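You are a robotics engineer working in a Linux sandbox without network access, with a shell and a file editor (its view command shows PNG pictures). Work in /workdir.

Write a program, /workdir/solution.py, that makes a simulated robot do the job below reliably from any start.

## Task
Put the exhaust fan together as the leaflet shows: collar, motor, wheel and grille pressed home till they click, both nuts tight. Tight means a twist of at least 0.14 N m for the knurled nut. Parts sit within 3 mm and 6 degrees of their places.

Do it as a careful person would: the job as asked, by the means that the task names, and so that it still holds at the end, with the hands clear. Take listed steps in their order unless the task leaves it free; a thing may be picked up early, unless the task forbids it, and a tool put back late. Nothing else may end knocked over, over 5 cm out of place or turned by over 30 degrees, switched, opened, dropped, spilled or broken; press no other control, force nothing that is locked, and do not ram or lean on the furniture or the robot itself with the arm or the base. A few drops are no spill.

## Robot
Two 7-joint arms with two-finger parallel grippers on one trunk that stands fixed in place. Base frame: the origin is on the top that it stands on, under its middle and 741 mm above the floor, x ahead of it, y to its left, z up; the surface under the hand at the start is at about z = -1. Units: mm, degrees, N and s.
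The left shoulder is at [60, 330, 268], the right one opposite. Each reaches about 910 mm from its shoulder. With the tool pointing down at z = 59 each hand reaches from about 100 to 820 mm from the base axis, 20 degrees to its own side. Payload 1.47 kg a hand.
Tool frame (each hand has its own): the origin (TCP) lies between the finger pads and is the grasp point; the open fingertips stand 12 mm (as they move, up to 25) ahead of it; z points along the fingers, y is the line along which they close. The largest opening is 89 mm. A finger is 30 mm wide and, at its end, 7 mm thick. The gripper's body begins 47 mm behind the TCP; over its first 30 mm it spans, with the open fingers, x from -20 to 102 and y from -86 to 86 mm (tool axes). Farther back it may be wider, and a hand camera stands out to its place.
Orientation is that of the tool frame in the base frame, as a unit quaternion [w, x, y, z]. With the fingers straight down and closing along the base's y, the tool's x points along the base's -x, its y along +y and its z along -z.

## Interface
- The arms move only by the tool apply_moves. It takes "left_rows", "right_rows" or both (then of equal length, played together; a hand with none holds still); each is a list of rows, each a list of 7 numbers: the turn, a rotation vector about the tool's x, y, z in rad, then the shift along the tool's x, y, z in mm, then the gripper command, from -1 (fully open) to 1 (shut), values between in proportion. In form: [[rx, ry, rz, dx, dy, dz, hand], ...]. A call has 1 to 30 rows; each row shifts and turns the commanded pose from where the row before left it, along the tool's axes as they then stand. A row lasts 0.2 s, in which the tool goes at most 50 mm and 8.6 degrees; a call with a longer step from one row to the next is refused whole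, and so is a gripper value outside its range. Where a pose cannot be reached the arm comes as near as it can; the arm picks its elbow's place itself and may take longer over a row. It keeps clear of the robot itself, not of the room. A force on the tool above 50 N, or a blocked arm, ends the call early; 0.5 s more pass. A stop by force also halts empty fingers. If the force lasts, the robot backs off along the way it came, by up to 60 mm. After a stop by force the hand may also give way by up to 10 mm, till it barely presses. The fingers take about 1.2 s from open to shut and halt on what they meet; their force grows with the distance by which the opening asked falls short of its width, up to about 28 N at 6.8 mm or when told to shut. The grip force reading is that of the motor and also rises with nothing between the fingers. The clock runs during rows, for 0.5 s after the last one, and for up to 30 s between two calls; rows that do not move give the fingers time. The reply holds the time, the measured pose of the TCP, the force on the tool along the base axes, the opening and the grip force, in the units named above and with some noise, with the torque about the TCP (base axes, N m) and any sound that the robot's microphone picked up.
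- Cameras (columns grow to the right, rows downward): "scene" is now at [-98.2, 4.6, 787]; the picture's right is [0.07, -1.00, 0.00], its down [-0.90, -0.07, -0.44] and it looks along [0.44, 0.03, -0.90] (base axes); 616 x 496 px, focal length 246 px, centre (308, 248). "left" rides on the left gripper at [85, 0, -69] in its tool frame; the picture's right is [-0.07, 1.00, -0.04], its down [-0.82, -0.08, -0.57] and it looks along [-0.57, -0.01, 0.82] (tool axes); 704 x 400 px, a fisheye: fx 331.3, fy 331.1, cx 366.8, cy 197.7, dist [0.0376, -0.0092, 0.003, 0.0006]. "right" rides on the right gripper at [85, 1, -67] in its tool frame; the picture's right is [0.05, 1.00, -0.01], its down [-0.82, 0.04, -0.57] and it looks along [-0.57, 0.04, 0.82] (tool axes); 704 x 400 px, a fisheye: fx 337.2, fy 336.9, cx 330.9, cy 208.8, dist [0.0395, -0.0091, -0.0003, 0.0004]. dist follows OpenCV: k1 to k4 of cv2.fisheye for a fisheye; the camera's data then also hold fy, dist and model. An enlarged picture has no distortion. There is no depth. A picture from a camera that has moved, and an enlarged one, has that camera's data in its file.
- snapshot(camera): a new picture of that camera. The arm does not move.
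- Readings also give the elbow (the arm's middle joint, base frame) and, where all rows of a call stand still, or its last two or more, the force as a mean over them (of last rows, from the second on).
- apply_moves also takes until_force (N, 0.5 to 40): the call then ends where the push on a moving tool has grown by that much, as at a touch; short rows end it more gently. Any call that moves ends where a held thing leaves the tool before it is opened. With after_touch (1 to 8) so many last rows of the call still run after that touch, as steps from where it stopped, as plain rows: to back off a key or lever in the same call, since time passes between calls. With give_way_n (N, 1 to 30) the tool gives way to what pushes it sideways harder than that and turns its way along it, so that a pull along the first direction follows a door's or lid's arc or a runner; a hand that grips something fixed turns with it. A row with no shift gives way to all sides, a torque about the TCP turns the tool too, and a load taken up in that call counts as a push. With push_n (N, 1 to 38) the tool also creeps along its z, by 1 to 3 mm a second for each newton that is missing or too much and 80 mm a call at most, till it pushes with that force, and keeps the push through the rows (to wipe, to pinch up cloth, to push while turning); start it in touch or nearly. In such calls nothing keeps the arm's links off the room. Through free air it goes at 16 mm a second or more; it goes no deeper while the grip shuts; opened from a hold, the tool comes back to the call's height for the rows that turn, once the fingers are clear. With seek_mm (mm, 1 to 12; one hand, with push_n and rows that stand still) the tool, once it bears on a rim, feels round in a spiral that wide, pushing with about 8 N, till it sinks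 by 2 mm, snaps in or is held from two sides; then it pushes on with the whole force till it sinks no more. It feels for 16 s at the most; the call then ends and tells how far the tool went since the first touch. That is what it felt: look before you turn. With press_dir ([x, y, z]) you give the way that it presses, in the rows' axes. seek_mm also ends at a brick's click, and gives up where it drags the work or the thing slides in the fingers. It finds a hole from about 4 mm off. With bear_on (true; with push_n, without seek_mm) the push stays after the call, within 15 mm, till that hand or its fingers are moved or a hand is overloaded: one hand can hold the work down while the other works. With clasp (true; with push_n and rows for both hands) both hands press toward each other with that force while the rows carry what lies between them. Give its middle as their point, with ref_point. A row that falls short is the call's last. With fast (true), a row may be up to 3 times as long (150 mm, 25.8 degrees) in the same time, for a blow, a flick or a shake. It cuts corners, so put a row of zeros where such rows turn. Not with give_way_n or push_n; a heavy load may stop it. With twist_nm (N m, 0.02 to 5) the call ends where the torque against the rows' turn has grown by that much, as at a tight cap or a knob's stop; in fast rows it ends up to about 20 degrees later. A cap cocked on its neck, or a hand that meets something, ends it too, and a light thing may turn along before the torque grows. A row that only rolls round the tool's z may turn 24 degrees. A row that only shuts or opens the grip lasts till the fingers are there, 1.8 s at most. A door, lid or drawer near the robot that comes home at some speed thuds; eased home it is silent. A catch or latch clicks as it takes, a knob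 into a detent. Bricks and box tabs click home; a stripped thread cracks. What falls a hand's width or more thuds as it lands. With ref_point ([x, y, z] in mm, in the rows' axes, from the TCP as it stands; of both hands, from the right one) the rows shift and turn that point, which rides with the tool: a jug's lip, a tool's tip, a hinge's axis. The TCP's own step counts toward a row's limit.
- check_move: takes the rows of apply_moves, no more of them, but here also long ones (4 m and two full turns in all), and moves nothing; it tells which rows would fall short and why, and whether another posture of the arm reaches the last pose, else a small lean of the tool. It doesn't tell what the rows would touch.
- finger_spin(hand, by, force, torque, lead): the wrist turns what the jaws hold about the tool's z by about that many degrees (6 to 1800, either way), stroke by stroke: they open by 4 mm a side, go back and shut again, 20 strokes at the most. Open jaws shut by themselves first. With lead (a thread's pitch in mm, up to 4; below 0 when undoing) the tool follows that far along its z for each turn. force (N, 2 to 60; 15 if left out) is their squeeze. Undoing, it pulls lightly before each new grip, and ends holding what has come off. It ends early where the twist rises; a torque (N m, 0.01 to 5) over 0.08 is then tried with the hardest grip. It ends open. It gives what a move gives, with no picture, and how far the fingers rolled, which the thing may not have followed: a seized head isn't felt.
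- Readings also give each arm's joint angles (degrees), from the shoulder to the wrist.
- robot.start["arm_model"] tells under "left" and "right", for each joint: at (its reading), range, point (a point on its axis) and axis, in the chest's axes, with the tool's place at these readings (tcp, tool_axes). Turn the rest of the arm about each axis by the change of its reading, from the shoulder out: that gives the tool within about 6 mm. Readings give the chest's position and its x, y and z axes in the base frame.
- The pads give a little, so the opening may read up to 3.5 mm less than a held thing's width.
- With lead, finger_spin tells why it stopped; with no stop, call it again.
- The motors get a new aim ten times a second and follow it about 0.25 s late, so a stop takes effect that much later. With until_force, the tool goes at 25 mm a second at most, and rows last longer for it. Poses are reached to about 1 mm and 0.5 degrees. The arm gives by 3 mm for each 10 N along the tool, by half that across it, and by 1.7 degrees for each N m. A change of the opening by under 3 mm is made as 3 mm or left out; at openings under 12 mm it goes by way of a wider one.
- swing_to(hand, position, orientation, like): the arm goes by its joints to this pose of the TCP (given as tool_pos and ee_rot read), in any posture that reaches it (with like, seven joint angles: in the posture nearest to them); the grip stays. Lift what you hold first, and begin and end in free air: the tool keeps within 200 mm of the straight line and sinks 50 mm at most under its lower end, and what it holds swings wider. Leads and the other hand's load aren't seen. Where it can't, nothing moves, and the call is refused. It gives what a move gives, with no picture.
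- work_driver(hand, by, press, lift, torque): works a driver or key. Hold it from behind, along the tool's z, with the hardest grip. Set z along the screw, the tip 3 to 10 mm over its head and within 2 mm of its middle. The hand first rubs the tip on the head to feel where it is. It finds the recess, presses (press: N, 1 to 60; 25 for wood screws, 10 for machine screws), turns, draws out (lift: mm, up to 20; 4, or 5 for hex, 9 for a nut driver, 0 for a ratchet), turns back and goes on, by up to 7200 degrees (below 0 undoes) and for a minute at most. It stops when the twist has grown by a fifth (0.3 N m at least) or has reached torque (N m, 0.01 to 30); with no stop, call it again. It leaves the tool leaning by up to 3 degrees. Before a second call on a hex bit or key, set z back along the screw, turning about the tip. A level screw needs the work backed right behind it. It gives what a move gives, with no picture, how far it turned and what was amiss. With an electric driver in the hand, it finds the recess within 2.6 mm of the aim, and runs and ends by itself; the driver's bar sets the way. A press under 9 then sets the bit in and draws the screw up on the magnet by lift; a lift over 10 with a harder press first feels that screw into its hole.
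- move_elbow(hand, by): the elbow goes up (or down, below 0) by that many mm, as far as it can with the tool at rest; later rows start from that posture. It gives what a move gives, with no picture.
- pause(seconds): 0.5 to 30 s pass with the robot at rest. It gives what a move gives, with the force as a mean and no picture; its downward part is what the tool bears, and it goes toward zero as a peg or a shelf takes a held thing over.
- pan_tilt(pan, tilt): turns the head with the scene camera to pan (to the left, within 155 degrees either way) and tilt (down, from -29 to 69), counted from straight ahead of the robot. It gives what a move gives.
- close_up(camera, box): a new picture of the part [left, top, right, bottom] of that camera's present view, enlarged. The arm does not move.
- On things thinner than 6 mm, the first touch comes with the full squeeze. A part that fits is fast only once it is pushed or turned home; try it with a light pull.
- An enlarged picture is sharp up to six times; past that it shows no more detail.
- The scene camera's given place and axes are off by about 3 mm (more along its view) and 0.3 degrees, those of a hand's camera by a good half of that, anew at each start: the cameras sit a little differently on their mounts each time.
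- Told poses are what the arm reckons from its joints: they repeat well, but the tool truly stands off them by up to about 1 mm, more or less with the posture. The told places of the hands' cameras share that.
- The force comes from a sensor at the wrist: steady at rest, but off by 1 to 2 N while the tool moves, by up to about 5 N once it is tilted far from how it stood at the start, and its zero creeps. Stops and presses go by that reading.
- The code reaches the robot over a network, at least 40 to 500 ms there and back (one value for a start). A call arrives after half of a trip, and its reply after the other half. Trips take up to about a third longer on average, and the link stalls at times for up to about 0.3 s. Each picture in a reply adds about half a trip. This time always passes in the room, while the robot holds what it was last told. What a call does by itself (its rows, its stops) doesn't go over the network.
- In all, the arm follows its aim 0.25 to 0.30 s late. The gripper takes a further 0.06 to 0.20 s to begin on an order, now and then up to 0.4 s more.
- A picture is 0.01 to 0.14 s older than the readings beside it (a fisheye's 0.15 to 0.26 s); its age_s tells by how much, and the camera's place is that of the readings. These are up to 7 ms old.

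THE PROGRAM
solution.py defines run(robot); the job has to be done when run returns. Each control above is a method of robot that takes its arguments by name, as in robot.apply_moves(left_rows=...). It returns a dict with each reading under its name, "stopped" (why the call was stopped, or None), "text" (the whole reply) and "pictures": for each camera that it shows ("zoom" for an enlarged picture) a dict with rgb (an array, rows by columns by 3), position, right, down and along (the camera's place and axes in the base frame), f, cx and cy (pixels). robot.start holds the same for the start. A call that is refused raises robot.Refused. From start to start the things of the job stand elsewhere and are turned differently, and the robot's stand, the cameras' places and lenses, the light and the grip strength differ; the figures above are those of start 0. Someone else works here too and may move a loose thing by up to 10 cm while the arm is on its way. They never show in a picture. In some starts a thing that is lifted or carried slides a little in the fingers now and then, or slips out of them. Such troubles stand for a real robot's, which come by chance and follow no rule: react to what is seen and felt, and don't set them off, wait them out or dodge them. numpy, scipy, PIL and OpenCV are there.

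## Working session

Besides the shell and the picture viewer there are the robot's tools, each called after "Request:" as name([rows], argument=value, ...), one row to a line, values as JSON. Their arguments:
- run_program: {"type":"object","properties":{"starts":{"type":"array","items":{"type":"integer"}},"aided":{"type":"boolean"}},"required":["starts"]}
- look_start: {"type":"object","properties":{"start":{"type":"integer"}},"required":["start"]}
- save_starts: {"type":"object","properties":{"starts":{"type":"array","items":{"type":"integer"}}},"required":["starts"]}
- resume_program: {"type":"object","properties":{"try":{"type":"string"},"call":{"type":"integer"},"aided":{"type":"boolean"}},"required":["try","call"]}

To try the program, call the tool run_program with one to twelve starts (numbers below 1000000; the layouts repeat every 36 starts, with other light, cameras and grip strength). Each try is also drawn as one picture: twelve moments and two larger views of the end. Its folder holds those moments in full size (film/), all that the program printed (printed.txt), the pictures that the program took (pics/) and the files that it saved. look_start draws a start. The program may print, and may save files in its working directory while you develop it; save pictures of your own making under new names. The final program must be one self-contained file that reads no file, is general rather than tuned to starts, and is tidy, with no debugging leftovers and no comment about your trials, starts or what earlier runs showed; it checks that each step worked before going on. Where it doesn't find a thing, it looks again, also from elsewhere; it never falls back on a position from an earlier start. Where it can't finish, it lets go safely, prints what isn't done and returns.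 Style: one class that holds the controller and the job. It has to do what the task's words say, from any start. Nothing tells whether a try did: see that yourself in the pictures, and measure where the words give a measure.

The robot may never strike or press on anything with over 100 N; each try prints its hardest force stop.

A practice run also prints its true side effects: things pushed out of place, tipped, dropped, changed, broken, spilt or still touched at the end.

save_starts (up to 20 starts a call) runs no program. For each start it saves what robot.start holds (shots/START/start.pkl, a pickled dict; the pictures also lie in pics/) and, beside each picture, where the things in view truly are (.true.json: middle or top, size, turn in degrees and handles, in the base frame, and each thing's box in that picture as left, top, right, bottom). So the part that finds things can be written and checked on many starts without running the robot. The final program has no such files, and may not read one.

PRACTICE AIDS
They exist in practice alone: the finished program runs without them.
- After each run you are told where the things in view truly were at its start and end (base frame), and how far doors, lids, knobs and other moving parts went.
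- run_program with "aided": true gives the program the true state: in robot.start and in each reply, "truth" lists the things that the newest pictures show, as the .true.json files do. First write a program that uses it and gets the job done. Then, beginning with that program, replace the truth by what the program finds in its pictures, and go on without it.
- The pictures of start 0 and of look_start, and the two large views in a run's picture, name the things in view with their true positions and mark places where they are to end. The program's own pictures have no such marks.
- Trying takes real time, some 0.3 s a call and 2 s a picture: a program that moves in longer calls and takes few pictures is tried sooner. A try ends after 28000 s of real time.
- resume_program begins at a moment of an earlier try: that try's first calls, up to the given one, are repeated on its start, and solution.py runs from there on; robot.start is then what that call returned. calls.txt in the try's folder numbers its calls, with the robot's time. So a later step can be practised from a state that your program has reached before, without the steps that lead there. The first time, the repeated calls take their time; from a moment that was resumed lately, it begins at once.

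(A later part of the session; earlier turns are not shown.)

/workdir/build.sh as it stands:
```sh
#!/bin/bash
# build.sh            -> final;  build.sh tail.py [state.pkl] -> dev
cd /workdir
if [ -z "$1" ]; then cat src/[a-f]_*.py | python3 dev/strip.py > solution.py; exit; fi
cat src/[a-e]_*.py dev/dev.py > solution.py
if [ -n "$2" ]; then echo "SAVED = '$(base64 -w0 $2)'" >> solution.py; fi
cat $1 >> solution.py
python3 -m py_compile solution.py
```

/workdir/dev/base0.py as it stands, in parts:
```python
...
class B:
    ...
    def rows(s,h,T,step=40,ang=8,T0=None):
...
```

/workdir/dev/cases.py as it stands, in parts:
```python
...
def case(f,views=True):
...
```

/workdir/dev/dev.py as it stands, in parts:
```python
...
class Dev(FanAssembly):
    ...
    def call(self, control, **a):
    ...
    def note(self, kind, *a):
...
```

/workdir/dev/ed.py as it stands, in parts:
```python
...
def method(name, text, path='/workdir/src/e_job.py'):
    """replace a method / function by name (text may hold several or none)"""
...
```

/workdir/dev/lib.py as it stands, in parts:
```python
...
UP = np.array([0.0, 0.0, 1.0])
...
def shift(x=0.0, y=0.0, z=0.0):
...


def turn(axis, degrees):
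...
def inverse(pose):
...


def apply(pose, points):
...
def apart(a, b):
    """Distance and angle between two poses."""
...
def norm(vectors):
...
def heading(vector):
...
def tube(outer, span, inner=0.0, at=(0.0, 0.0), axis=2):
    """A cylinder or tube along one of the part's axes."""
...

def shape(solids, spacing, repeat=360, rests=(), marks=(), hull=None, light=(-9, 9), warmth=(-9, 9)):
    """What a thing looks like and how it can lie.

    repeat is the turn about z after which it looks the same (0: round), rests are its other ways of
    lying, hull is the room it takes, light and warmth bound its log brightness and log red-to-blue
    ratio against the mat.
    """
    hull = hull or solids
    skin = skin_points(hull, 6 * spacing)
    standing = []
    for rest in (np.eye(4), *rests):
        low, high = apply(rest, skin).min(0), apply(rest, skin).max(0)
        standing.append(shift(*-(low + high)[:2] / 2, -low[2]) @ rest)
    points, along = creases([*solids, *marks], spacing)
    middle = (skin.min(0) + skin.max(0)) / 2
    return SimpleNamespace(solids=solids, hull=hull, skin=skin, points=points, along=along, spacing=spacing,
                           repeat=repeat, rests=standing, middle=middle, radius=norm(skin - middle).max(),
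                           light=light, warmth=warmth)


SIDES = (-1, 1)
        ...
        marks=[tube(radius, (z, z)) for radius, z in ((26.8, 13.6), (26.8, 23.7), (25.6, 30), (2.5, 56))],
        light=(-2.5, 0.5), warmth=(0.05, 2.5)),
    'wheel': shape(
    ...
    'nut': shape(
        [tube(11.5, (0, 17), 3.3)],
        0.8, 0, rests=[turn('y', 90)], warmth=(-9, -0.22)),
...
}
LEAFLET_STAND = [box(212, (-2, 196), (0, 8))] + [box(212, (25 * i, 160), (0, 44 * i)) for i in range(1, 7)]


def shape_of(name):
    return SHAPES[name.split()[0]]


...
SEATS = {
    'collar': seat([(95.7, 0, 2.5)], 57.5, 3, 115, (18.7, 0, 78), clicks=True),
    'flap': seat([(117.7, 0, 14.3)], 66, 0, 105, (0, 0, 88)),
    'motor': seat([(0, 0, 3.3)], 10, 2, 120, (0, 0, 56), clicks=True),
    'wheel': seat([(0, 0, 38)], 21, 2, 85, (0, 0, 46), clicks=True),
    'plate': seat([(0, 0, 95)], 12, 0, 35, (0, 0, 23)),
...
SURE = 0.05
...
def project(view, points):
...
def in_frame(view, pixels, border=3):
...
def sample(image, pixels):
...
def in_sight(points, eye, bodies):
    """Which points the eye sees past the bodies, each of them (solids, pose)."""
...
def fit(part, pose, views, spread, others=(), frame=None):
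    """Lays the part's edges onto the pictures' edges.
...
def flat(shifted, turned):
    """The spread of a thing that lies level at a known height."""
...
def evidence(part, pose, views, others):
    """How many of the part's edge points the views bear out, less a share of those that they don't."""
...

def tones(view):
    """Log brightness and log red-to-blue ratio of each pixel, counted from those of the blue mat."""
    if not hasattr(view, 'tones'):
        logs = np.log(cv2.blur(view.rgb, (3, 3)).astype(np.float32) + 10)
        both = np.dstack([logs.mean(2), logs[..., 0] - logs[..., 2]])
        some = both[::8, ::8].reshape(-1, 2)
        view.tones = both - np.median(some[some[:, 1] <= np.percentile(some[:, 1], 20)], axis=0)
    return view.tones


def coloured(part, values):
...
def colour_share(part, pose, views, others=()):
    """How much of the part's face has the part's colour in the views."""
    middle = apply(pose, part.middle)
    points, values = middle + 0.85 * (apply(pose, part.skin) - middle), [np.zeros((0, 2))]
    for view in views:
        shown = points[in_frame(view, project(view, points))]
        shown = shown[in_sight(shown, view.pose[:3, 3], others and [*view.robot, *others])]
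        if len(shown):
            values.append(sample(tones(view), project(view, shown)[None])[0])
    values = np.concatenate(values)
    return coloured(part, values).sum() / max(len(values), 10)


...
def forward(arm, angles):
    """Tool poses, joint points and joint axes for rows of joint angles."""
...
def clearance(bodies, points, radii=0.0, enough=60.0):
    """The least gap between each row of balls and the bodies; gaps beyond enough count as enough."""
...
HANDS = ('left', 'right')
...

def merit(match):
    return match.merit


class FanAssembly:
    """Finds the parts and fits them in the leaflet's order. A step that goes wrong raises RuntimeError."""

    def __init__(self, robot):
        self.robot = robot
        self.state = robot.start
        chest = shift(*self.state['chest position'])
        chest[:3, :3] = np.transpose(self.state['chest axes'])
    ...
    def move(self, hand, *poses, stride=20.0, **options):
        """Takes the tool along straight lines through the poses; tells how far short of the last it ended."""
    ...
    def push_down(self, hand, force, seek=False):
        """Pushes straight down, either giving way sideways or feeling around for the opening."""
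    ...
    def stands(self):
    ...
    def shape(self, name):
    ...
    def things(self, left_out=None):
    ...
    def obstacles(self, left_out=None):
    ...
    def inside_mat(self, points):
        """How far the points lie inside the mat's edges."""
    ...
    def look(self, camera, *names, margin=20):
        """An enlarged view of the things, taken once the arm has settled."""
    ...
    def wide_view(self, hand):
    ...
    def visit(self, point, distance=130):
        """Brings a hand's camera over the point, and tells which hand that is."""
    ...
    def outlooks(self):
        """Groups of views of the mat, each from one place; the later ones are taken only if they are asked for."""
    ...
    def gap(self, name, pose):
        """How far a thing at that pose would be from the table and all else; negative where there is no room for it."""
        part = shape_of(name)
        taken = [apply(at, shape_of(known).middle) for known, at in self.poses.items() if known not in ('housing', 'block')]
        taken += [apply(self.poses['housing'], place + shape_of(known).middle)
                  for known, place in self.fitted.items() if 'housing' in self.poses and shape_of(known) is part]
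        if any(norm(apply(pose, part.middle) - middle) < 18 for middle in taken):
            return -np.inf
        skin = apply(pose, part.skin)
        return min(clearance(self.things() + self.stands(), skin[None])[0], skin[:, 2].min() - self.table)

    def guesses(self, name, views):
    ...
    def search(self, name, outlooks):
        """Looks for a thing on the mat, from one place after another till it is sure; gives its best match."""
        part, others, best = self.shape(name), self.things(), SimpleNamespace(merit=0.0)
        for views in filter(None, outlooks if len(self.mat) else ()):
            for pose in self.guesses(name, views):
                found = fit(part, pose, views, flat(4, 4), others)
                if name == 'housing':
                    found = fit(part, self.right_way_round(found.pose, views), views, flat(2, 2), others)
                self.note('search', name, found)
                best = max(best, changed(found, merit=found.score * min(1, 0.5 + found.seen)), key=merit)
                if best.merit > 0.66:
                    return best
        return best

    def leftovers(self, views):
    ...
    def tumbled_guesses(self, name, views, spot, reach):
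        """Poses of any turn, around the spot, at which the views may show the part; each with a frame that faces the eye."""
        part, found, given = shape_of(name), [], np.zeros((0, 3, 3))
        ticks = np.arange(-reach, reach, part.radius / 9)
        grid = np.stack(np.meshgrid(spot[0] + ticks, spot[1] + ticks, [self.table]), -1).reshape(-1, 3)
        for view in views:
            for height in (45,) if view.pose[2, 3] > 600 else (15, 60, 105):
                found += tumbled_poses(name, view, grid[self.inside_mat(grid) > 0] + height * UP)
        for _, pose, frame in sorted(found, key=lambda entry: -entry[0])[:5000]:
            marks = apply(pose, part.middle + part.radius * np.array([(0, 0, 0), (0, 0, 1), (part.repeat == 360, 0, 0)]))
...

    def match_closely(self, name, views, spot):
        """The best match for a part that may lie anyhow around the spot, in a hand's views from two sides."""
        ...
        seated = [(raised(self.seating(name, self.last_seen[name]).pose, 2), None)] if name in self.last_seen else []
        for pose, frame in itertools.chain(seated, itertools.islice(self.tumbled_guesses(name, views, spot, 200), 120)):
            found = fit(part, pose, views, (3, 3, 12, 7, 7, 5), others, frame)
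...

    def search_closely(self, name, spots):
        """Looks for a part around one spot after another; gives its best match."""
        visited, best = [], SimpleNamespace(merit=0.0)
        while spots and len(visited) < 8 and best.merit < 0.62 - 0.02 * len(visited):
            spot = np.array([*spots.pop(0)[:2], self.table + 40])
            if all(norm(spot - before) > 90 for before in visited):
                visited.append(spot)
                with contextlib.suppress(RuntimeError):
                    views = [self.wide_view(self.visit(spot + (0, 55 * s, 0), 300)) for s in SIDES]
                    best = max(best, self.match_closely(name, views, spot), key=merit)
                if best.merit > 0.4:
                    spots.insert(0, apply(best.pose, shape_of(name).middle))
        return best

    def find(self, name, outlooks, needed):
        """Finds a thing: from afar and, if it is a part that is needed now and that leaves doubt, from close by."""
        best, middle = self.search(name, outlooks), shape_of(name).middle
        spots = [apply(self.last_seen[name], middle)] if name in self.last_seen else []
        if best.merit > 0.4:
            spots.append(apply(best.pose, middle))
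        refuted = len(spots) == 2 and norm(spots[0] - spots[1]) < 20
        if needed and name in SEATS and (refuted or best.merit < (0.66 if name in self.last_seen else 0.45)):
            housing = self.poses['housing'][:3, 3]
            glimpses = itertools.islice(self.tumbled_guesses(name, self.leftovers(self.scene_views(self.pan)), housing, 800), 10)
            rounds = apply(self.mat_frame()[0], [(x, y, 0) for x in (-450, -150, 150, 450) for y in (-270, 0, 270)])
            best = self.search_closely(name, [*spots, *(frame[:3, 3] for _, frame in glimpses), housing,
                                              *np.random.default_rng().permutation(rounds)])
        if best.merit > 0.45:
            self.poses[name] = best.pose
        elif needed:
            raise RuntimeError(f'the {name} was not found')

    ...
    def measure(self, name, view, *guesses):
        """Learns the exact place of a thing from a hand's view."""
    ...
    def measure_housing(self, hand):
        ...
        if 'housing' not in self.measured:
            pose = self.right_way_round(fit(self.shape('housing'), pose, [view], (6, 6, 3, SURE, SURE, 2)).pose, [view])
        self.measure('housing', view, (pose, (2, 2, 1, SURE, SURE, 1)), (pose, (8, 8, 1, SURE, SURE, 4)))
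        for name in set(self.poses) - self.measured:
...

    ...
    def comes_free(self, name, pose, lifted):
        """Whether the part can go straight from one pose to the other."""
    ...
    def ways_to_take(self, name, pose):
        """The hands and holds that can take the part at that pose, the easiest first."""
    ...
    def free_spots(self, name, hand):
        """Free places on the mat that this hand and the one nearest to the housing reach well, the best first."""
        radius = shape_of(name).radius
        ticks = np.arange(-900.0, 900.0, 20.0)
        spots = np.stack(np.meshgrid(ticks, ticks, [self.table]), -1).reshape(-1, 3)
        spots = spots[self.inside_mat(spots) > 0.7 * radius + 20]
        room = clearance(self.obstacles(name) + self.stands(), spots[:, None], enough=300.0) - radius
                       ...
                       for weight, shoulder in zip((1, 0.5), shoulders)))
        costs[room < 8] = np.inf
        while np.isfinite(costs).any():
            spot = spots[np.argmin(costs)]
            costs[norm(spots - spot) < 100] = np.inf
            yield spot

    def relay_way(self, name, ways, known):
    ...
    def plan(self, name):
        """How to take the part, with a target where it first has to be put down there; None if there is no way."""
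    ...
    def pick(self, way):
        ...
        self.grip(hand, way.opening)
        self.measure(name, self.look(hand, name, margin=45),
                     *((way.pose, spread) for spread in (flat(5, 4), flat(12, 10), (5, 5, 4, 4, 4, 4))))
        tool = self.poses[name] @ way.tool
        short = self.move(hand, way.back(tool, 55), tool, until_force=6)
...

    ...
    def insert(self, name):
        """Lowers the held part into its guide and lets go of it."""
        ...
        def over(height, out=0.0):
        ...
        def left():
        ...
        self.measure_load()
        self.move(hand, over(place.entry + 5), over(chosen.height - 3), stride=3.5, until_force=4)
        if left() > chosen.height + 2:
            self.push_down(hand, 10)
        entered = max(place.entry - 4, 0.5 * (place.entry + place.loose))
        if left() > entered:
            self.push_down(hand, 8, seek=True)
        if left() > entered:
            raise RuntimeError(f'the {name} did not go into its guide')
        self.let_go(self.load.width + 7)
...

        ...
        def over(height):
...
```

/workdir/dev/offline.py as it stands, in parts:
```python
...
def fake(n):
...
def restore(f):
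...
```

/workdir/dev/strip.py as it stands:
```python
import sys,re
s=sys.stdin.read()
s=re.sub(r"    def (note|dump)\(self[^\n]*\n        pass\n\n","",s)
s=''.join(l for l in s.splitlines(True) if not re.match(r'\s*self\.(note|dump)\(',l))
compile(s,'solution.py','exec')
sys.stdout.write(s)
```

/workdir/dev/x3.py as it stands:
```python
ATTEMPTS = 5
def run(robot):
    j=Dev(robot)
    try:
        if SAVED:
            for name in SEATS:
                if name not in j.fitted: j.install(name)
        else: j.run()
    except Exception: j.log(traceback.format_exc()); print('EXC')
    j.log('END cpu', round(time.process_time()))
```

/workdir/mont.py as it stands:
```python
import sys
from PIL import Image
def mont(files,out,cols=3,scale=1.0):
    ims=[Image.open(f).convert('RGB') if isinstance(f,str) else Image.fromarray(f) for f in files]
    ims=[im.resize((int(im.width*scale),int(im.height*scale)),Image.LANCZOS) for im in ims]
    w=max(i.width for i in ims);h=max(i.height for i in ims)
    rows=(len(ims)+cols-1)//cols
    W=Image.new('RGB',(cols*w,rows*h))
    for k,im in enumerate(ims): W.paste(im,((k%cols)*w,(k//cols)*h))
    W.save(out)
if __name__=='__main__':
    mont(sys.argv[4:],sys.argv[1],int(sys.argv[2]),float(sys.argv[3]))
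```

View /workdir/v/a.png

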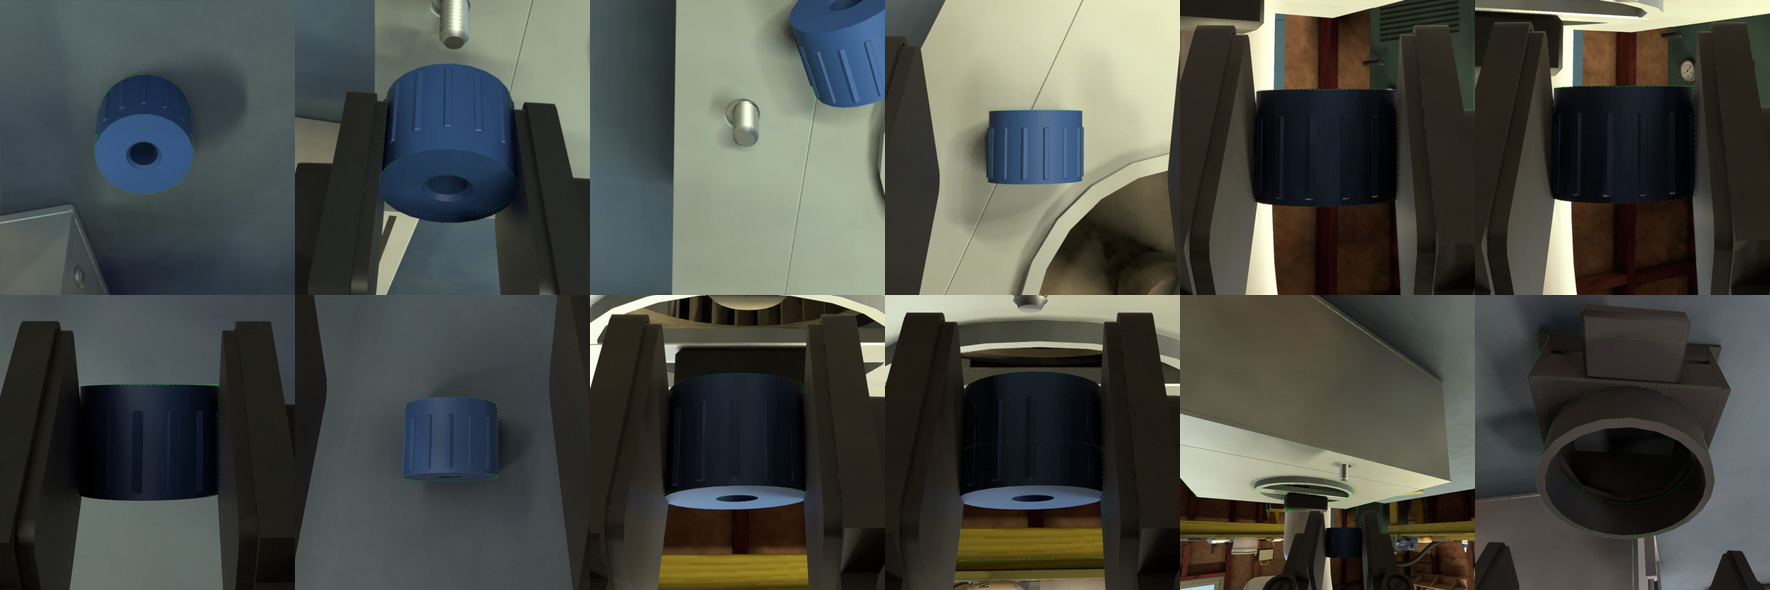

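```bash
cd /workdir/runs/028_start57; python3 - <<'E'
from PIL import Image
import glob,numpy as np
ims=[np.array(Image.open(glob.glob(k+'*')[0]).crop((152,120,552,520))) for k in ('o044','o047','o050','o051')]
Image.fromarray((255*(np.hstack(ims)/255)**.6).astype('uint8')).save('../../v/a.png')
E
cd /workdir; ./lg 028_start71 170 | grep -v search | sed -n '/state.*motor_0/,$p' | head -12; grep -B3 -A1 "refused" runs/028_start{38,43}/log.txt | cut -c18-190 | grep -v "search\|TROUBLE\|cpu"; grep -B5 "TROUBLE the fingers" runs/028_start38/log.txt | cut -c1-170
```

```text
== state 133 motor_0
 TROUBLE the motor lies where no hand can take it
 cpu 344
== state 166 motor_1
 PLAN motor right 8 (11, np.int64(0)) 4.8 True
 measure motor 0.15/0.98 [-73.67 29.64 52.89] d [-3.9 -5.28 13.81 0.3 -0.32 -0.04] o020_motor.jpg
 TROUBLE the motor is no longer where it was
 cpu 486
== state 214 motor_2
 TROUBLE the motor lies where no hand can take it
 cpu 661
== state 277 motor_3
log.txt-112 209.2 swing l [379.2,446.5,559.4] q[-18,-9,-1,68,0,121,0] dq2 w38.9/0.1  
log.txt-   PLAN motor left 8 (4, np.int64(0)) 7.9 True
log.txt-119 218.5 swing l [270.0,168.8,347.2] q[47,-25,1,120,-11,104,-12] dq2 w38.9/0.1  
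log.txt:   RAISED in swing_to swing_to was refused: it found no way there; nothing moved 218.5 [270.  168.8 347.2] None

log.txt-47 152.2 apply r [315.7,132.5,24.4] F[-2.57,2.48,0.06] T[-0.14,-0.23,-0.45] w78.0/27.0  
log.txt-48 154.7 apply r [315.6,132.9,93.8] F[-2.0,2.4,-1.0] T[-0.16,-0.17,-0.38] w78.0/27.2  
log.txt-49 158.1 swing r [353.4,220.0,147.9] q[59,21,4,128,4,-14,-4] dq2 w78.0/27.6  
log.txt:   RAISED in swing_to swing_to was refused: it found no way there; nothing moved 158.1 [353.4 220.  147.9] None
log.txt-50 162.4 apply r [353.6,220.2,218.2] F[-1.6,2.0,-1.1] T[-0.18,-0.19,-0.24] w78.0/27.6 {'until_force': 15} 
log.txt:   RAISED in swing_to swing_to was refused: it found no way there; nothing moved 162.4 [353.6 220.2 218.2] None
log.txt:   RAISED in swing_to swing_to was refused: it found no way there; nothing moved 162.4 [353.6 220.2 218.2] None
127 230.2 swing l [363.9,354.7,323.2] q[-10,-16,-2,116,9,101,-81] dq1 w38.9/0.1  
128 232.7 swing l [168.8,263.8,111.4] q[-4,-24,-1,166,19,81,-163] dq0 w38.9/0.1  
129 233.9 apply l [169.0,263.8,111.4] F[-0.17,0.81,0.09] T[-0.06,-0.06,0.07] w22.1/0.0  
   measure motor 0.83/0.95 [118.73 237.55  -2.1 ] d [-1.45  3.17  0.02 -0.    0.01  0.06] o019_motor.jpg
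132 237.7 apply l [142.9,252.7,83.2] F[-0.5,1.2,-0.1] T[-0.11,-0.07,0.12] w22.1/0.0 {'until_force': 6} left hand out of reach, approached as far as the arm can: row 3 (ro
   TROUBLE the fingers did not get to the motor
```

View /workdir/v/a.png

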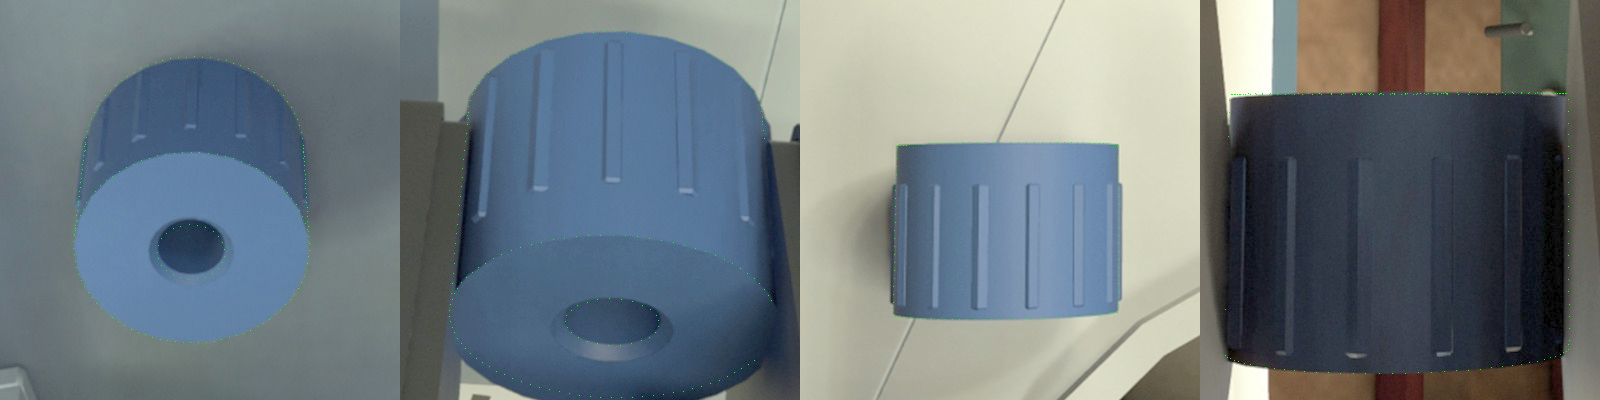

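```bash
cd /workdir; python3 - <<'E'
from dev.ed import *
sub(B,"[tube(11.5, (0, 17), 3.3)],","[tube(11.5, (0, 17), 4.2), tube(4.2, (1, 16), 3.3)],")
sub(B,"""def shape_of(name):""","""# Turns after which a thing looks nearly the same.
LOOKALIKES = {'housing': [turn('z', angle) for angle in (90, 180, 270)],
              'collar': [shift(z=39) @ turn('x', angle) @ shift(z=-39) for angle in (90, 180, 270)]}


def shape_of(name):""")
sub(B,"""for i in range(1, 7)]


# Turns""","""for i in range(1, 7)]
# Turns""")
sub(V,"""def tones(view):""",'''def ribbing(pose, height, views):
    """How strongly the side of a nut shows ribs at that height."""
    total = 0.0
    for view in views:
        angles = np.radians(heading(apply(inverse(pose), view.pose[:3, 3])) + np.arange(-42, 43, 3))
        ring = apply(pose, np.c_[11.6 * np.cos(angles), 11.6 * np.sin(angles), np.full(len(angles), height)])
        rings = project(view, ring + np.linspace(-0.6, 0.6, 5)[:, None, None] * pose[:3, 2])
        total += norm(np.diff(sample(view.image, rings).mean(0), 2, axis=0)).mean()
    return total


def tones(view):''')
method('right_way_round','''
    def right_way_round(self, name, pose, views):
        """The pose, turned so that the housing's outlet, the collar's tab or a nut's plain band is where it shows."""
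        if name.startswith('nut') and ribbing(pose, 14.7, views) > 1.4 * ribbing(pose, 2.3, views) + 0.2:
            return pose @ shift(z=17) @ turn('x', 180)
        twins = [pose @ twin for twin in LOOKALIKES.get(name, ())]
        return max([pose, *twins], key=lambda twin: 10 * (twin is pose)
                   + (len(twins) and evidence(self.shape(name), twin, views, self.things(name))))
''')
sub(J,"""                if name == 'housing':
                    found = fit(part, self.right_way_round(found.pose, views), views, flat(2, 2), others)
""","""                if name in LOOKALIKES:
                    found = fit(part, self.right_way_round(name, found.pose, views), views, flat(2, 2), others)
""")
sub(J,"""            pose = self.right_way_round(fit(self.shape('housing'), pose, [view], (6, 6, 3, SURE, SURE, 2)).pose, [view])
""","""            pose = fit(self.shape('housing'), pose, [view], (6, 6, 3, SURE, SURE, 2)).pose
            pose = self.right_way_round('housing', pose, [view])
""")
sub(J,"""        self.measure(name, self.look(hand, name, margin=45),
                     *((way.pose, spread) for spread in (flat(5, 4), flat(12, 10), (5, 5, 4, 4, 4, 4))))
""","""        view = self.look(hand, name, margin=45)
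        self.measure(name, view, *((way.pose, spread) for spread in (flat(5, 4), flat(12, 10), (5, 5, 4, 4, 4, 4))))
        self.poses[name] = self.right_way_round(name, self.poses[name], [view])
        if apart(way.pose, self.poses[name])[1] > 45:
            raise RuntimeError(f'the {name} lies another way round')
""")
method('swing','''
    def swing(self, hand, angles, pose=None, splits=2):
        """Takes the arm to a posture; where that is refused, in shorter legs and at last by rows."""
        pose = forward(self.arms[hand], angles[None])[0][0] if pose is None else pose
        try:
            stopped = self.call('swing_to', hand=hand, position=pose[:3, 3].tolist(), like=angles.tolist(),
                                orientation=Rotation.from_matrix(pose[:3, :3]).as_quat(scalar_first=True).tolist())['stopped']
        except RuntimeError as trouble:
            if not trouble.__cause__:
                raise
            stopped = not splits and self.move(hand, pose) > 5
            for stop, end in (((self.angles(hand) + angles) / 2, None), (angles, pose)) if splits else ():
                self.swing(hand, stop, end, splits - 1)
        if stopped:
            raise RuntimeError(f'the {hand} arm was stopped on its way')
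        self.trails[hand].append(angles)
''')
E
python3 - <<'E'
from dev.offline import *
j=restore(glob.glob('runs/028_start71/state_*motor_0.pkl')[0]); j.trails={h:[] for h in HANDS}
print(j.poses['motor'][:3,3],j.poses['housing'][:3,3],(inverse(j.poses['housing'])@j.poses['motor'])[:3,3],len(j.ways_to_take('motor',j.poses['motor'])))
H=j.poses['housing']
for d,side in itertools.product((45,90),range(0,360,90)):
    w=H@turn('z',side); s=shift(*-d*w[:3,0])@H
    c=j.comes_free('housing',H,s); j.poses['housing']=s; ws=j.ways_to_take('motor',j.poses['motor']); print(d,side,j.inside_mat(s[:3,3]),c,len(ws), bool(ws) and j.plan('motor') is not None); j.poses['housing']=H
E
sed -n '/state.*motor_1/,/state.*motor_2/p' runs/028_start71/log.txt | cut -c1-100 | grep -v "motor 0.[0-3]" | head -30
```

```text
[-40.47  60.    33.98] [533.74 -53.84  -4.92] [  22.33 -584.85   40.36] 3
45 0 370.06457999158465 True 3 True
45 90 403.404164204581 True 3 True
45 180 362.3882145271471 True 3 True
45 270 395.7277987401435 True 3 True
90 0 326.2909772509505 True 3 True
90 90 392.9701456769432 True 3 True
90 180 318.61461178651297 True 3 True
90 270 385.2937802125057 True 3 True
== state 166 motor_1
167 538.1 swing r [309.9,-108.8,463.2] q[38,-22,3,99,1,102,65] dq2 w38.9/0.1  
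168 540.3 swing r [380.1,-446.6,559.6] q[-20,-8,0,68,0,120,0] dq0 w38.9/0.2  
   search motor 0.40/0.07 [  47.27 -403.9    21.42] d  
   search motor 0.41/0.29 [ -50.79 -419.61   -4.92] d  
   search motor 0.45/0.42 [-2.8  80.63 -4.92] d  
   search motor 0.60/0.27 [-42.37  59.68  33.98] d  
185 625.8 swing l [305.9,113.8,464.0] q[39,-23,2,100,1,103,65] dq3 w88.8/0.0  
186 627.9 swing l [-2.6,48.5,334.6] q[97,-37,4,132,2,85,130] dq5 w88.8/0.1  
189 630.5 swing l [7.6,123.5,335.1] q[100,-53,2,140,2,93,102] dq4 w88.8/0.2  
   search motor 0.40/1.00 [ 48.87 269.44  71.84] d  
   search motor 0.48/0.87 [-75.75 -31.53 116.66] d  
192 650.1 swing l [266.0,142.8,473.0] q[38,-31,2,104,2,107,50] dq2 w88.8/0.1  
193 652.1 swing l [379.9,447.6,560.3] q[-21,-8,0,67,0,121,0] dq1 w88.8/0.0  
194 654.2 swing r [251.1,-145.4,475.8] q[47,-32,-2,105,-1,108,70] dq3 w38.9/0.1  
195 656.2 swing r [0.3,-143.9,334.4] q[102,-56,3,141,3,95,134] dq6 w38.9/0.1  
198 658.8 swing r [0.8,-33.2,335.1] q[97,-34,3,130,2,84,130] dq4 w38.9/0.0  
   search motor 0.42/1.00 [ 11.26 -35.27 120.9 ] d  
   search motor 0.49/0.43 [-91.12  33.05  49.49] d  
   search motor 0.41/1.00 [ 123.98 -234.31   18.84] d  
   search motor 0.42/1.00 [ 124.05 -199.09   22.51] d  
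   search motor 0.42/1.00 [  94.8  -159.88   18.78] d  
   search motor 0.42/1.00 [ 123.77 -233.72   22.46] d  
   search motor 0.48/0.76 [  95.17 -232.94   22.98] d  
   search motor 0.41/1.00 [ 124.42 -178.61   19.88] d  
201 681.1 swing r [187.6,-162.7,335.6] q[50,-53,2,140,1,93,81] dq3 w38.9/0.0  
204 683.8 swing r [187.6,-52.2,334.9] q[62,-34,2,130,1,84,94] dq3 w38.9/0.1  
   search motor 0.63/0.57 [-84.35  18.69  52.89] d  
   search motor 0.42/1.00 [224.18  66.76  55.19] d  
   PLAN motor right 8 (11, np.int64(0)) 4.8 True
```

```bash
cd /workdir; python3 - <<'E'
from dev.ed import *
sub(J,"""        if any(norm(apply(pose, part.middle) - middle) < 18 for middle in taken):
            return -np.inf
        skin = apply(pose, part.skin)
        return min(clearance(self.things() + self.stands(), skin[None])[0], skin[:, 2].min() - self.table)
""","""        skin = apply(pose, part.skin)[None]
        if any(norm(apply(pose, part.middle) - middle) < 18 for middle in taken) or clearance(self.stands(), skin)[0] < -12:
            return -np.inf
        return min(clearance(self.things(), skin)[0], skin[..., 2].min() - self.table)
""")
method('search_closely','''
    def search_closely(self, name, spots):
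        """Looks for a part around one spot after another; gives its best match."""
        visited, best = [], SimpleNamespace(merit=0.0)
        while spots and best.merit < max(0.66 - 0.02 * len(visited), 0.5):
            spot = np.array([*spots.pop(0)[:2], self.table + 40])
            if all(norm(spot - before) > 90 for before in visited):
                visited.append(spot)
                with contextlib.suppress(RuntimeError):
                    views = [self.wide_view(self.visit(spot + (0, 55 * s, 0), 300)) for s in SIDES]
                    best = max(best, self.match_closely(name, views, spot), key=merit)
                if best.merit > 0.42:
                    spots.insert(0, apply(best.pose, shape_of(name).middle))
        return best

    def mat_spots(self, spacing):
        ticks = np.arange(-900.0, 900.0, spacing)
        spots = np.stack(np.meshgrid(ticks, ticks, [self.table]), -1).reshape(-1, 3)
        return spots[self.inside_mat(spots) > 0]

    def rounds(self, view, start):
        """Spots all over the mat: first those that are hidden in the view and near the start."""
        spots = self.mat_spots(30) + 10 * UP
        spots = spots[clearance(self.obstacles() + self.stands(), spots[:, None]) > 5]
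        costs = norm(spots - start) + 500 * in_sight(spots, view.pose[:3, 3], self.things() + view.robot)
        return spread_out(spots, costs + 3 * np.maximum(0, 100 - self.inside_mat(spots)), 190)
''')
method('find','''
    def find(self, name, outlooks, needed):
        """Finds a thing: from afar and, if it is a part that is needed now and that leaves doubt, from close by."""
        best, middle, lost = self.search(name, outlooks), shape_of(name).middle, name in self.last_seen
        spots = [apply(self.last_seen[name], middle)] if lost else []
        if best.merit > 0.4:
            spots.append(apply(best.pose, middle))
        refuted = len(spots) == 2 and norm(spots[0] - spots[1]) < 20
        if needed and name in SEATS and (refuted or best.merit < (0.66 if lost else 0.5)):
            views, start = next(self.outlooks()), spots[0] if lost else self.poses['housing'][:3, 3]
            glimpses = itertools.islice(self.tumbled_guesses(name, self.leftovers(views), start, 1200), 8 * lost)
            best = self.search_closely(name, [*spots, *(frame[:3, 3] for _, frame in glimpses), *self.rounds(views[0], start)])
        if best.merit > 0.45:
            self.poses[name] = best.pose
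        elif needed:
            raise RuntimeError(f'the {name} was not found')
''')
sub(J,"""        ticks = np.arange(-reach, reach, part.radius / 9)
        grid = np.stack(np.meshgrid(spot[0] + ticks, spot[1] + ticks, [self.table]), -1).reshape(-1, 3)
""","""        grid = self.mat_spots(part.radius / 9)
""")
sub(J,"grid[self.inside_mat(grid) > 0] + height * UP","grid[norm(grid - spot) < reach] + height * UP")
sub(J,"self.tumbled_guesses(name, views, spot, 200)","self.tumbled_guesses(name, views, spot, 230)")
sub(J,"""        radius = shape_of(name).radius
        ticks = np.arange(-900.0, 900.0, 20.0)
        spots = np.stack(np.meshgrid(ticks, ticks, [self.table]), -1).reshape(-1, 3)
""","""        radius, spots = shape_of(name).radius, self.mat_spots(20)
""")
sub(J,"""        costs[room < 8] = np.inf
        while np.isfinite(costs).any():
            spot = spots[np.argmin(costs)]
            costs[norm(spots - spot) < 100] = np.inf
            yield spot
""","""        return spread_out(spots, np.where(room > 8, costs, np.inf), 100)
""")
sub(J,"""def merit(match):
    return match.merit
""",'''def merit(match):
    return match.merit


def spread_out(spots, costs, gap):
    """The spots from the cheapest on, leaving out those within the gap of an earlier one."""
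    while np.isfinite(costs).any():
        spot = spots[np.argmin(costs)]
        costs = np.where(norm(spots - spot) < gap, np.inf, costs)
        yield spot
''')
sub(B,"light=(-9, 9), warmth=(-9, 9)):","light=(-9, 9), warmth=(-9, 9), warmest=-9):")
sub(B,"ratio against the mat.","ratio against the mat, and some spot of it reaches the warmth warmest.")
sub(B,"light=light, warmth=warmth)","light=light, warmth=warmth, warmest=warmest)")
sub(B,"warmth=(0.05, 2.5))","warmth=(0.05, 2.5), warmest=0.65)")
sub(V,"return coloured(part, values).sum() / max(len(values), 10)","return coloured(part, values).sum() / max(len(values), 10) * (values[:, 1] > part.warmest).any()")
sub(J,"""        if left() > chosen.height + 2:
            self.push_down(hand, 10)
""","""        if left() > min(chosen.height + 2, place.entry - 6):
            self.push_down(hand, 8)
""")
E
cat dev/t_survey.py; cat > dev/t13.py <<'E'
from dev.cases import *
for i in (2,7,15,21,29):
    c=case(FILES[i]); part=shape_of('motor')
    j=fake(0)[0]; j.mat=c.mat; j.poses=c.poses; j.table=c.table; j.last_seen=c.last_seen
    views=sum(c.groups[1:],[]); r=j.match_closely('motor',views,apply(c.last_seen['motor'],part.middle)); print(i,r.merit,c.true,apply(r.pose,part.middle))
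for i in (0,1,5,6,12,13,19,20,26,27,28):
    c=case(FILES[i]); part=shape_of('motor')
    if 'motor' not in c.poses: continue
    pose=c.poses['motor']; m=apply(pose,part.middle); pts=m+.85*(apply(pose,part.skin)-m)
    print(i,m,[np.sort(sample(tones(v),project(v,pts)[None])[0][:,1])[[len(pts)//2,-5,-1]] for v in c.groups[0] if in_frame(v,project(v,m))])
for i in (3,8,9,16,17,30,31):
    c=case(FILES[i]); part=shape_of('nut')
    j=fake(0)[0]; j.mat=c.mat; j.poses=c.poses; j.table=c.table; j.last_seen=c.last_seen
    views=sum(c.groups[1:],[]); r=j.match_closely(c.name,views,apply(c.last_seen[c.name],part.middle)); print(i,r.merit,j.search(c.name,c.groups[:1]).merit)
E
python3 -m dev.t13
```

```text
import sys,json,glob,pickle,time
sys.path.insert(0,'/workdir')
exec(''.join(open(f).read() for f in sorted(glob.glob('/workdir/src/[a-d]_*.py'))))
from PIL import Image
from mont import mont
np.set_printoptions(precision=2,suppress=True,linewidth=200)
def load(f):
    p=json.load(open(f.replace('.png','.json'))); p['rgb']=np.array(Image.open(f).convert('RGB')); return p
TN={'housing':'fan housing','collar':'duct collar','flap':'damper flap','block':'damper flap','motor':'fan motor','wheel':'blower wheel','plate':'inlet plate','nut':'knurled nut','grille':'fan grille','leaflet':'leaflet'}
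def draw(view,items,k=1):
    im=cv2.resize(view.rgb,None,fx=k,fy=k,interpolation=cv2.INTER_CUBIC)
    for part,pose in items:
        pts,_,_=seen_edges(part,pose,view,[])
        for u,v in (project(view,apply(pose,pts))+.5)*k-.5: 
            im[int(round(v)),int(round(u))]=(0,255,0)
    return im
if __name__=='__main__':
  for n in sys.argv[1:]:
    fs=sorted(glob.glob(f'/workdir/runs/008_start{n}/pics/*zoom.png'))
    tr=list(json.load(open(f'/workdir/shots/{n}/pics/000_scene.true.json')).values())[1]
    t=time.time(); views=[make_view(load(f),np.eye(4),[]) for f in fs]; print('views',time.time()-t,[round(v.faint,2) for v in views])
    for vs in (views[:6],views[6:7],views[7:8]):
        t=time.time(); plan=make_plan(vs,-5,(-150,-720),(1000,720)); print('plan',time.time()-t)
        for name,part in SHAPES.items():
            if name=='flap': continue
            rest=part.rests[1 if name in('collar','leaflet') else 0]
            t=time.time(); c=likely_poses(part,rest,plan,5); t1=time.time()-t
            out=[]
            for p in c:
                col=has_colour(part,p,vs)
                f=fit(part,p,vs,[4,4,3,.01,.01,4 if part.repeat else .01])
                mid=apply(f.pose,part.middle)
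                e=min(norm(mid[:2]-x['centre'][:2]) for x in tr if x['name']==TN[name]) if any(x['name']==TN[name] for x in tr) else -1
                out.append(f"{'*' if e<25 else ' '}{e:4.0f} {'C' if col else '-'} {f.score:.2f}/{f.seen:.2f}")
            print(f'{name:8s} {t1:.2f} {time.time()-t-t1:.2f}',' |'.join(out))
2 0.7914579159980688 [array([410.,  33.,  24.]), array([410.,  33.,  24.])] [410.56  33.68  25.02]
7 0.7049578205898381 [] [553.87   0.85  23.68]
15 0.5210085044916972 [array([271.,   5.,  26.]), array([271.,   5.,  26.])] [269.92   4.84  25.77]
21 0.6340133173425195 [array([317., 264.,  64.]), array([317., 264.,  64.])] [318.57 262.92  64.55]
29 0.7939681771414613 [array([ 537., -294.,   11.]), array([ 537., -294.,   11.])] [ 537.01 -293.69   12.08]
0 [163.32 -38.21  26.5 ] [array([0.38, 1.35, 1.36], dtype=float32)]
1 [162.9  -37.74  26.5 ] [array([0.38, 1.33, 1.36], dtype=float32)]
6 [424.97 137.82  23.28] [array([0.34, 1.47, 1.73], dtype=float32), array([0.35, 1.33, 1.44], dtype=float32)]
26 [  67.3  -118.63   27.59] [array([0.24, 0.93, 0.95], dtype=float32)]
27 [248.18 345.16  17.25] [array([0.29, 1.17, 1.26], dtype=float32)]
28 [248.22 345.17  17.25] [array([0.29, 1.18, 1.24], dtype=float32)]
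3 0.722895987259652 0.7519710743477954
8 0.8426582663105187 0.8297670478291
9 0.7213786811240287 0.828104448922303
16 0.5415165441948611 0.2414542377077258
17 0.8373802245005304 0.31606345908210126
30 0.6993700336040463 0.13940182559771602
31 0.5464635874471723 0.12346670194265799
```

```bash
cd /workdir; python3 - <<'E'
from dev.ed import *
sub(B,"""[tube(11.5, (0, 17), 4.2), tube(4.2, (1, 16), 3.3)],
        0.8, 0, rests=[turn('y', 90)],""","""[tube(11.5, (0, 17), 4.0)],
        0.8, 0, rests=[turn('y', 90)], marks=[tube(3.3, (z, z)) for z in (1, 16)],""")
sub(J,"""        if name.startswith('nut') and ribbing""","""        self.note('ways', name, np.array([ribbing(pose, z, views) for z in (14.7, 2.3)] if name[:3] == 'nut' else [evidence(self.shape(name), pose @ t, views, self.things(name)) for t in [np.eye(4), *LOOKALIKES.get(name, ())]]))
        if name.startswith('nut') and ribbing""")
E
python3 -m dev.t13 | tail -7 | cut -c1-60; ./lg 028_start43 140 | sed -n '/state.*flap_0/,/state.*motor_0/p' | grep -v "search" | head -50
```

```text
3 0.7478729815504054 0.7838399667775988
8 0.8664802057849993 0.8360555647429204
9 0.709596592467205 0.8367603522301468
16 0.5680117289937853 0.24327614781639756
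17 0.8635218562431919 0.26114764232567206
30 0.7441324760978667 0.12657253291796738
31 0.6091789467536668 0.13407720261572809
== state 104 flap_0
 PLAN flap left 7.6 (5, np.int64(0)) 6.5 False
 measure flap 0.72/0.88 [136.88 214.9 -0.06] d [-4.87 -4.07 -0. -0. 0.01 -0.56] o016_flap.jpg
 load flap 0.81/0.95 [668.82 116.42 111.17] d [-0.92 -2.36 -0.06 -1.33 0.58 0.17] o017_flap.jpg
 measure housing 0.65/0.66 [550.42 115.25 -9.1 ] d [ 0.5 0.86 -1.04 0.05 -0.07 0.1 ] o018_housing.jpg
 load flap 0.82/0.92 [666.92 117.18 85.9 ] d [ 0.53 -1.02 -0.13 -0.37 -0.12 0.19] o019_flap.jpg
128 296.6 apply l [668.8,119.2,173.3] F[-0.3,-0.6,-0.4] w8.1/28.0 uf4 TOUCH
 left [-0.48 1. 67.07 0.39 -0.14 0.19]
129 298.7 apply l [669.8,119.7,172.4] F[-1.88,0.12,7.67] w8.1/27.7 {'push_n': 10, 'give_way_n': 2}
 left [-1.83 1.26 66.2 0.82 0.05 0.41]
130 315.9 apply l [668.6,119.6,169.9] F[-0.36,0.17,7.47] w8.1/27.6 {'push_n': 8, 'seek_mm': 3} the left tool went since the first touch: [-1
 left [-1.09 0.6 63.67 0.39 0.35 -0.35]
 TROUBLE the flap did not go into its guide
 cpu 86
== state 131 flap_1
 load flap 0.82/0.93 [668.15 115.04 109.8 ] d [ 0.08 0.2 -0.43 0.96 -0.17 0.06] o020_flap.jpg
 measure housing 0.68/0.65 [551.73 113.67 -9.17] d [ 1.32 -1.58 -0.07 0.03 -0.04 -1.22] o021_housing.jpg
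 load flap 0.82/0.91 [667.96 107.03 86.81] d [ 0.08 4.02 1.17 2.69 -0.07 0.02] o022_flap.jpg
146 336.1 apply l [669.7,113.4,173.6] F[-0.6,-0.4,0.0] w8.1/27.4 uf4 TOUCH
 left [-0.68 -0.47 67.79 -0.11 0.01 -0.17]
147 338.3 apply l [670.5,113.8,172.7] F[-2.21,0.23,7.64] w8.1/28.2 {'push_n': 10, 'give_way_n': 2}
 left [-1.58 -0.16 66.9 0.3 0.07 -0.07]
148 355.4 apply l [671.9,114.3,169.3] F[-0.87,0.06,7.47] w8.1/27.9 {'push_n': 8, 'seek_mm': 3} the left tool went since the first touch: [1.
 left [-2.38 -0.97 63.49 0.15 -0.24 -0.82]
 TROUBLE the flap did not go into its guide
 cpu 88
 load flap 0.77/0.92 [318.49 143.79 40.38] d [ 0.58 4.2 -0.74 2.73 -0.36 0.06] o023_flap.jpg
154 370.2 apply l [320.8,139.0,95.3] F[-0.8,0.1,0.4] w8.1/27.6 uf3 TOUCH
== state 156 flap_2
 measure housing 0.79/0.95 [553.46 111.7 -7.88] d [-6.48 -2.18 1.36 -0.04 0.1 0.06] o024_housing.jpg
 PLAN flap right 31.6 (21, np.int64(3)) 9.5 False
 measure flap 0.86/0.93 [320.04 147.73 -6.37] d [ 0.32 1.11 6.22 -0.24 -0. 0.01] o025_flap.jpg
 load flap 0.80/0.72 [671.17 106.61 111.05] d [ 0.55 -0.03 -0.35 -0.09 0.21 0.01] o026_flap.jpg
 measure housing 0.80/0.47 [551.85 111.14 -7.51] d [-1.58 -0.63 0.37 0. 0. -0.15] o027_housing.jpg
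 load flap 0.76/0.73 [669.9 105.57 87.83] d [ 0.47 0.01 0.25 -0.04 -0.46 -0. ] o028_flap.jpg
187 447.7 apply r [642.7,107.0,120.8] F[-1.1,1.7,0.9] w31.9/28.0 uf4
 left [-1.08 0.03 27.04 -0.18 0.11 0.13]
 measure housing 0.80/0.38 [551.78 111.08 -7.59] d [-0.07 -0.06 -0.07 0. -0. -0.03] o029_housing.jpg
 measure flap 0.65/0.53 [669.5 105.63 6.71] d [ 1.26 0.24 -27.49 0.6 -0.38 0.07] o030_flap.jpg
 REL flap 0 [ 0.2 0.31 -0.39 0.43 -0.27 0.24]
== state 193 motor_0
```

```bash
cd /workdir; python3 - <<'E'
from dev.ed import *
sub(J,"""        self.move(hand, over(place.entry + 5), over(chosen.height - 3), stride=3.5, until_force=4)
""","""        self.move(hand, over(place.entry + 9))
        self.move(hand, over(place.entry + 3), over(chosen.height - 3), stride=3.5, until_force=4)
""")
sub(J,"""            self.push_down(hand, 8, seek=True)
""","""            self.push_down(hand, 8, seek=True)
            self.push_down(hand, 12)
""")
sub('dev/x3.py','ATTEMPTS = 5','ATTEMPTS = 6')
E
./build.sh dev/x3.py
```

```text
(no output)
```

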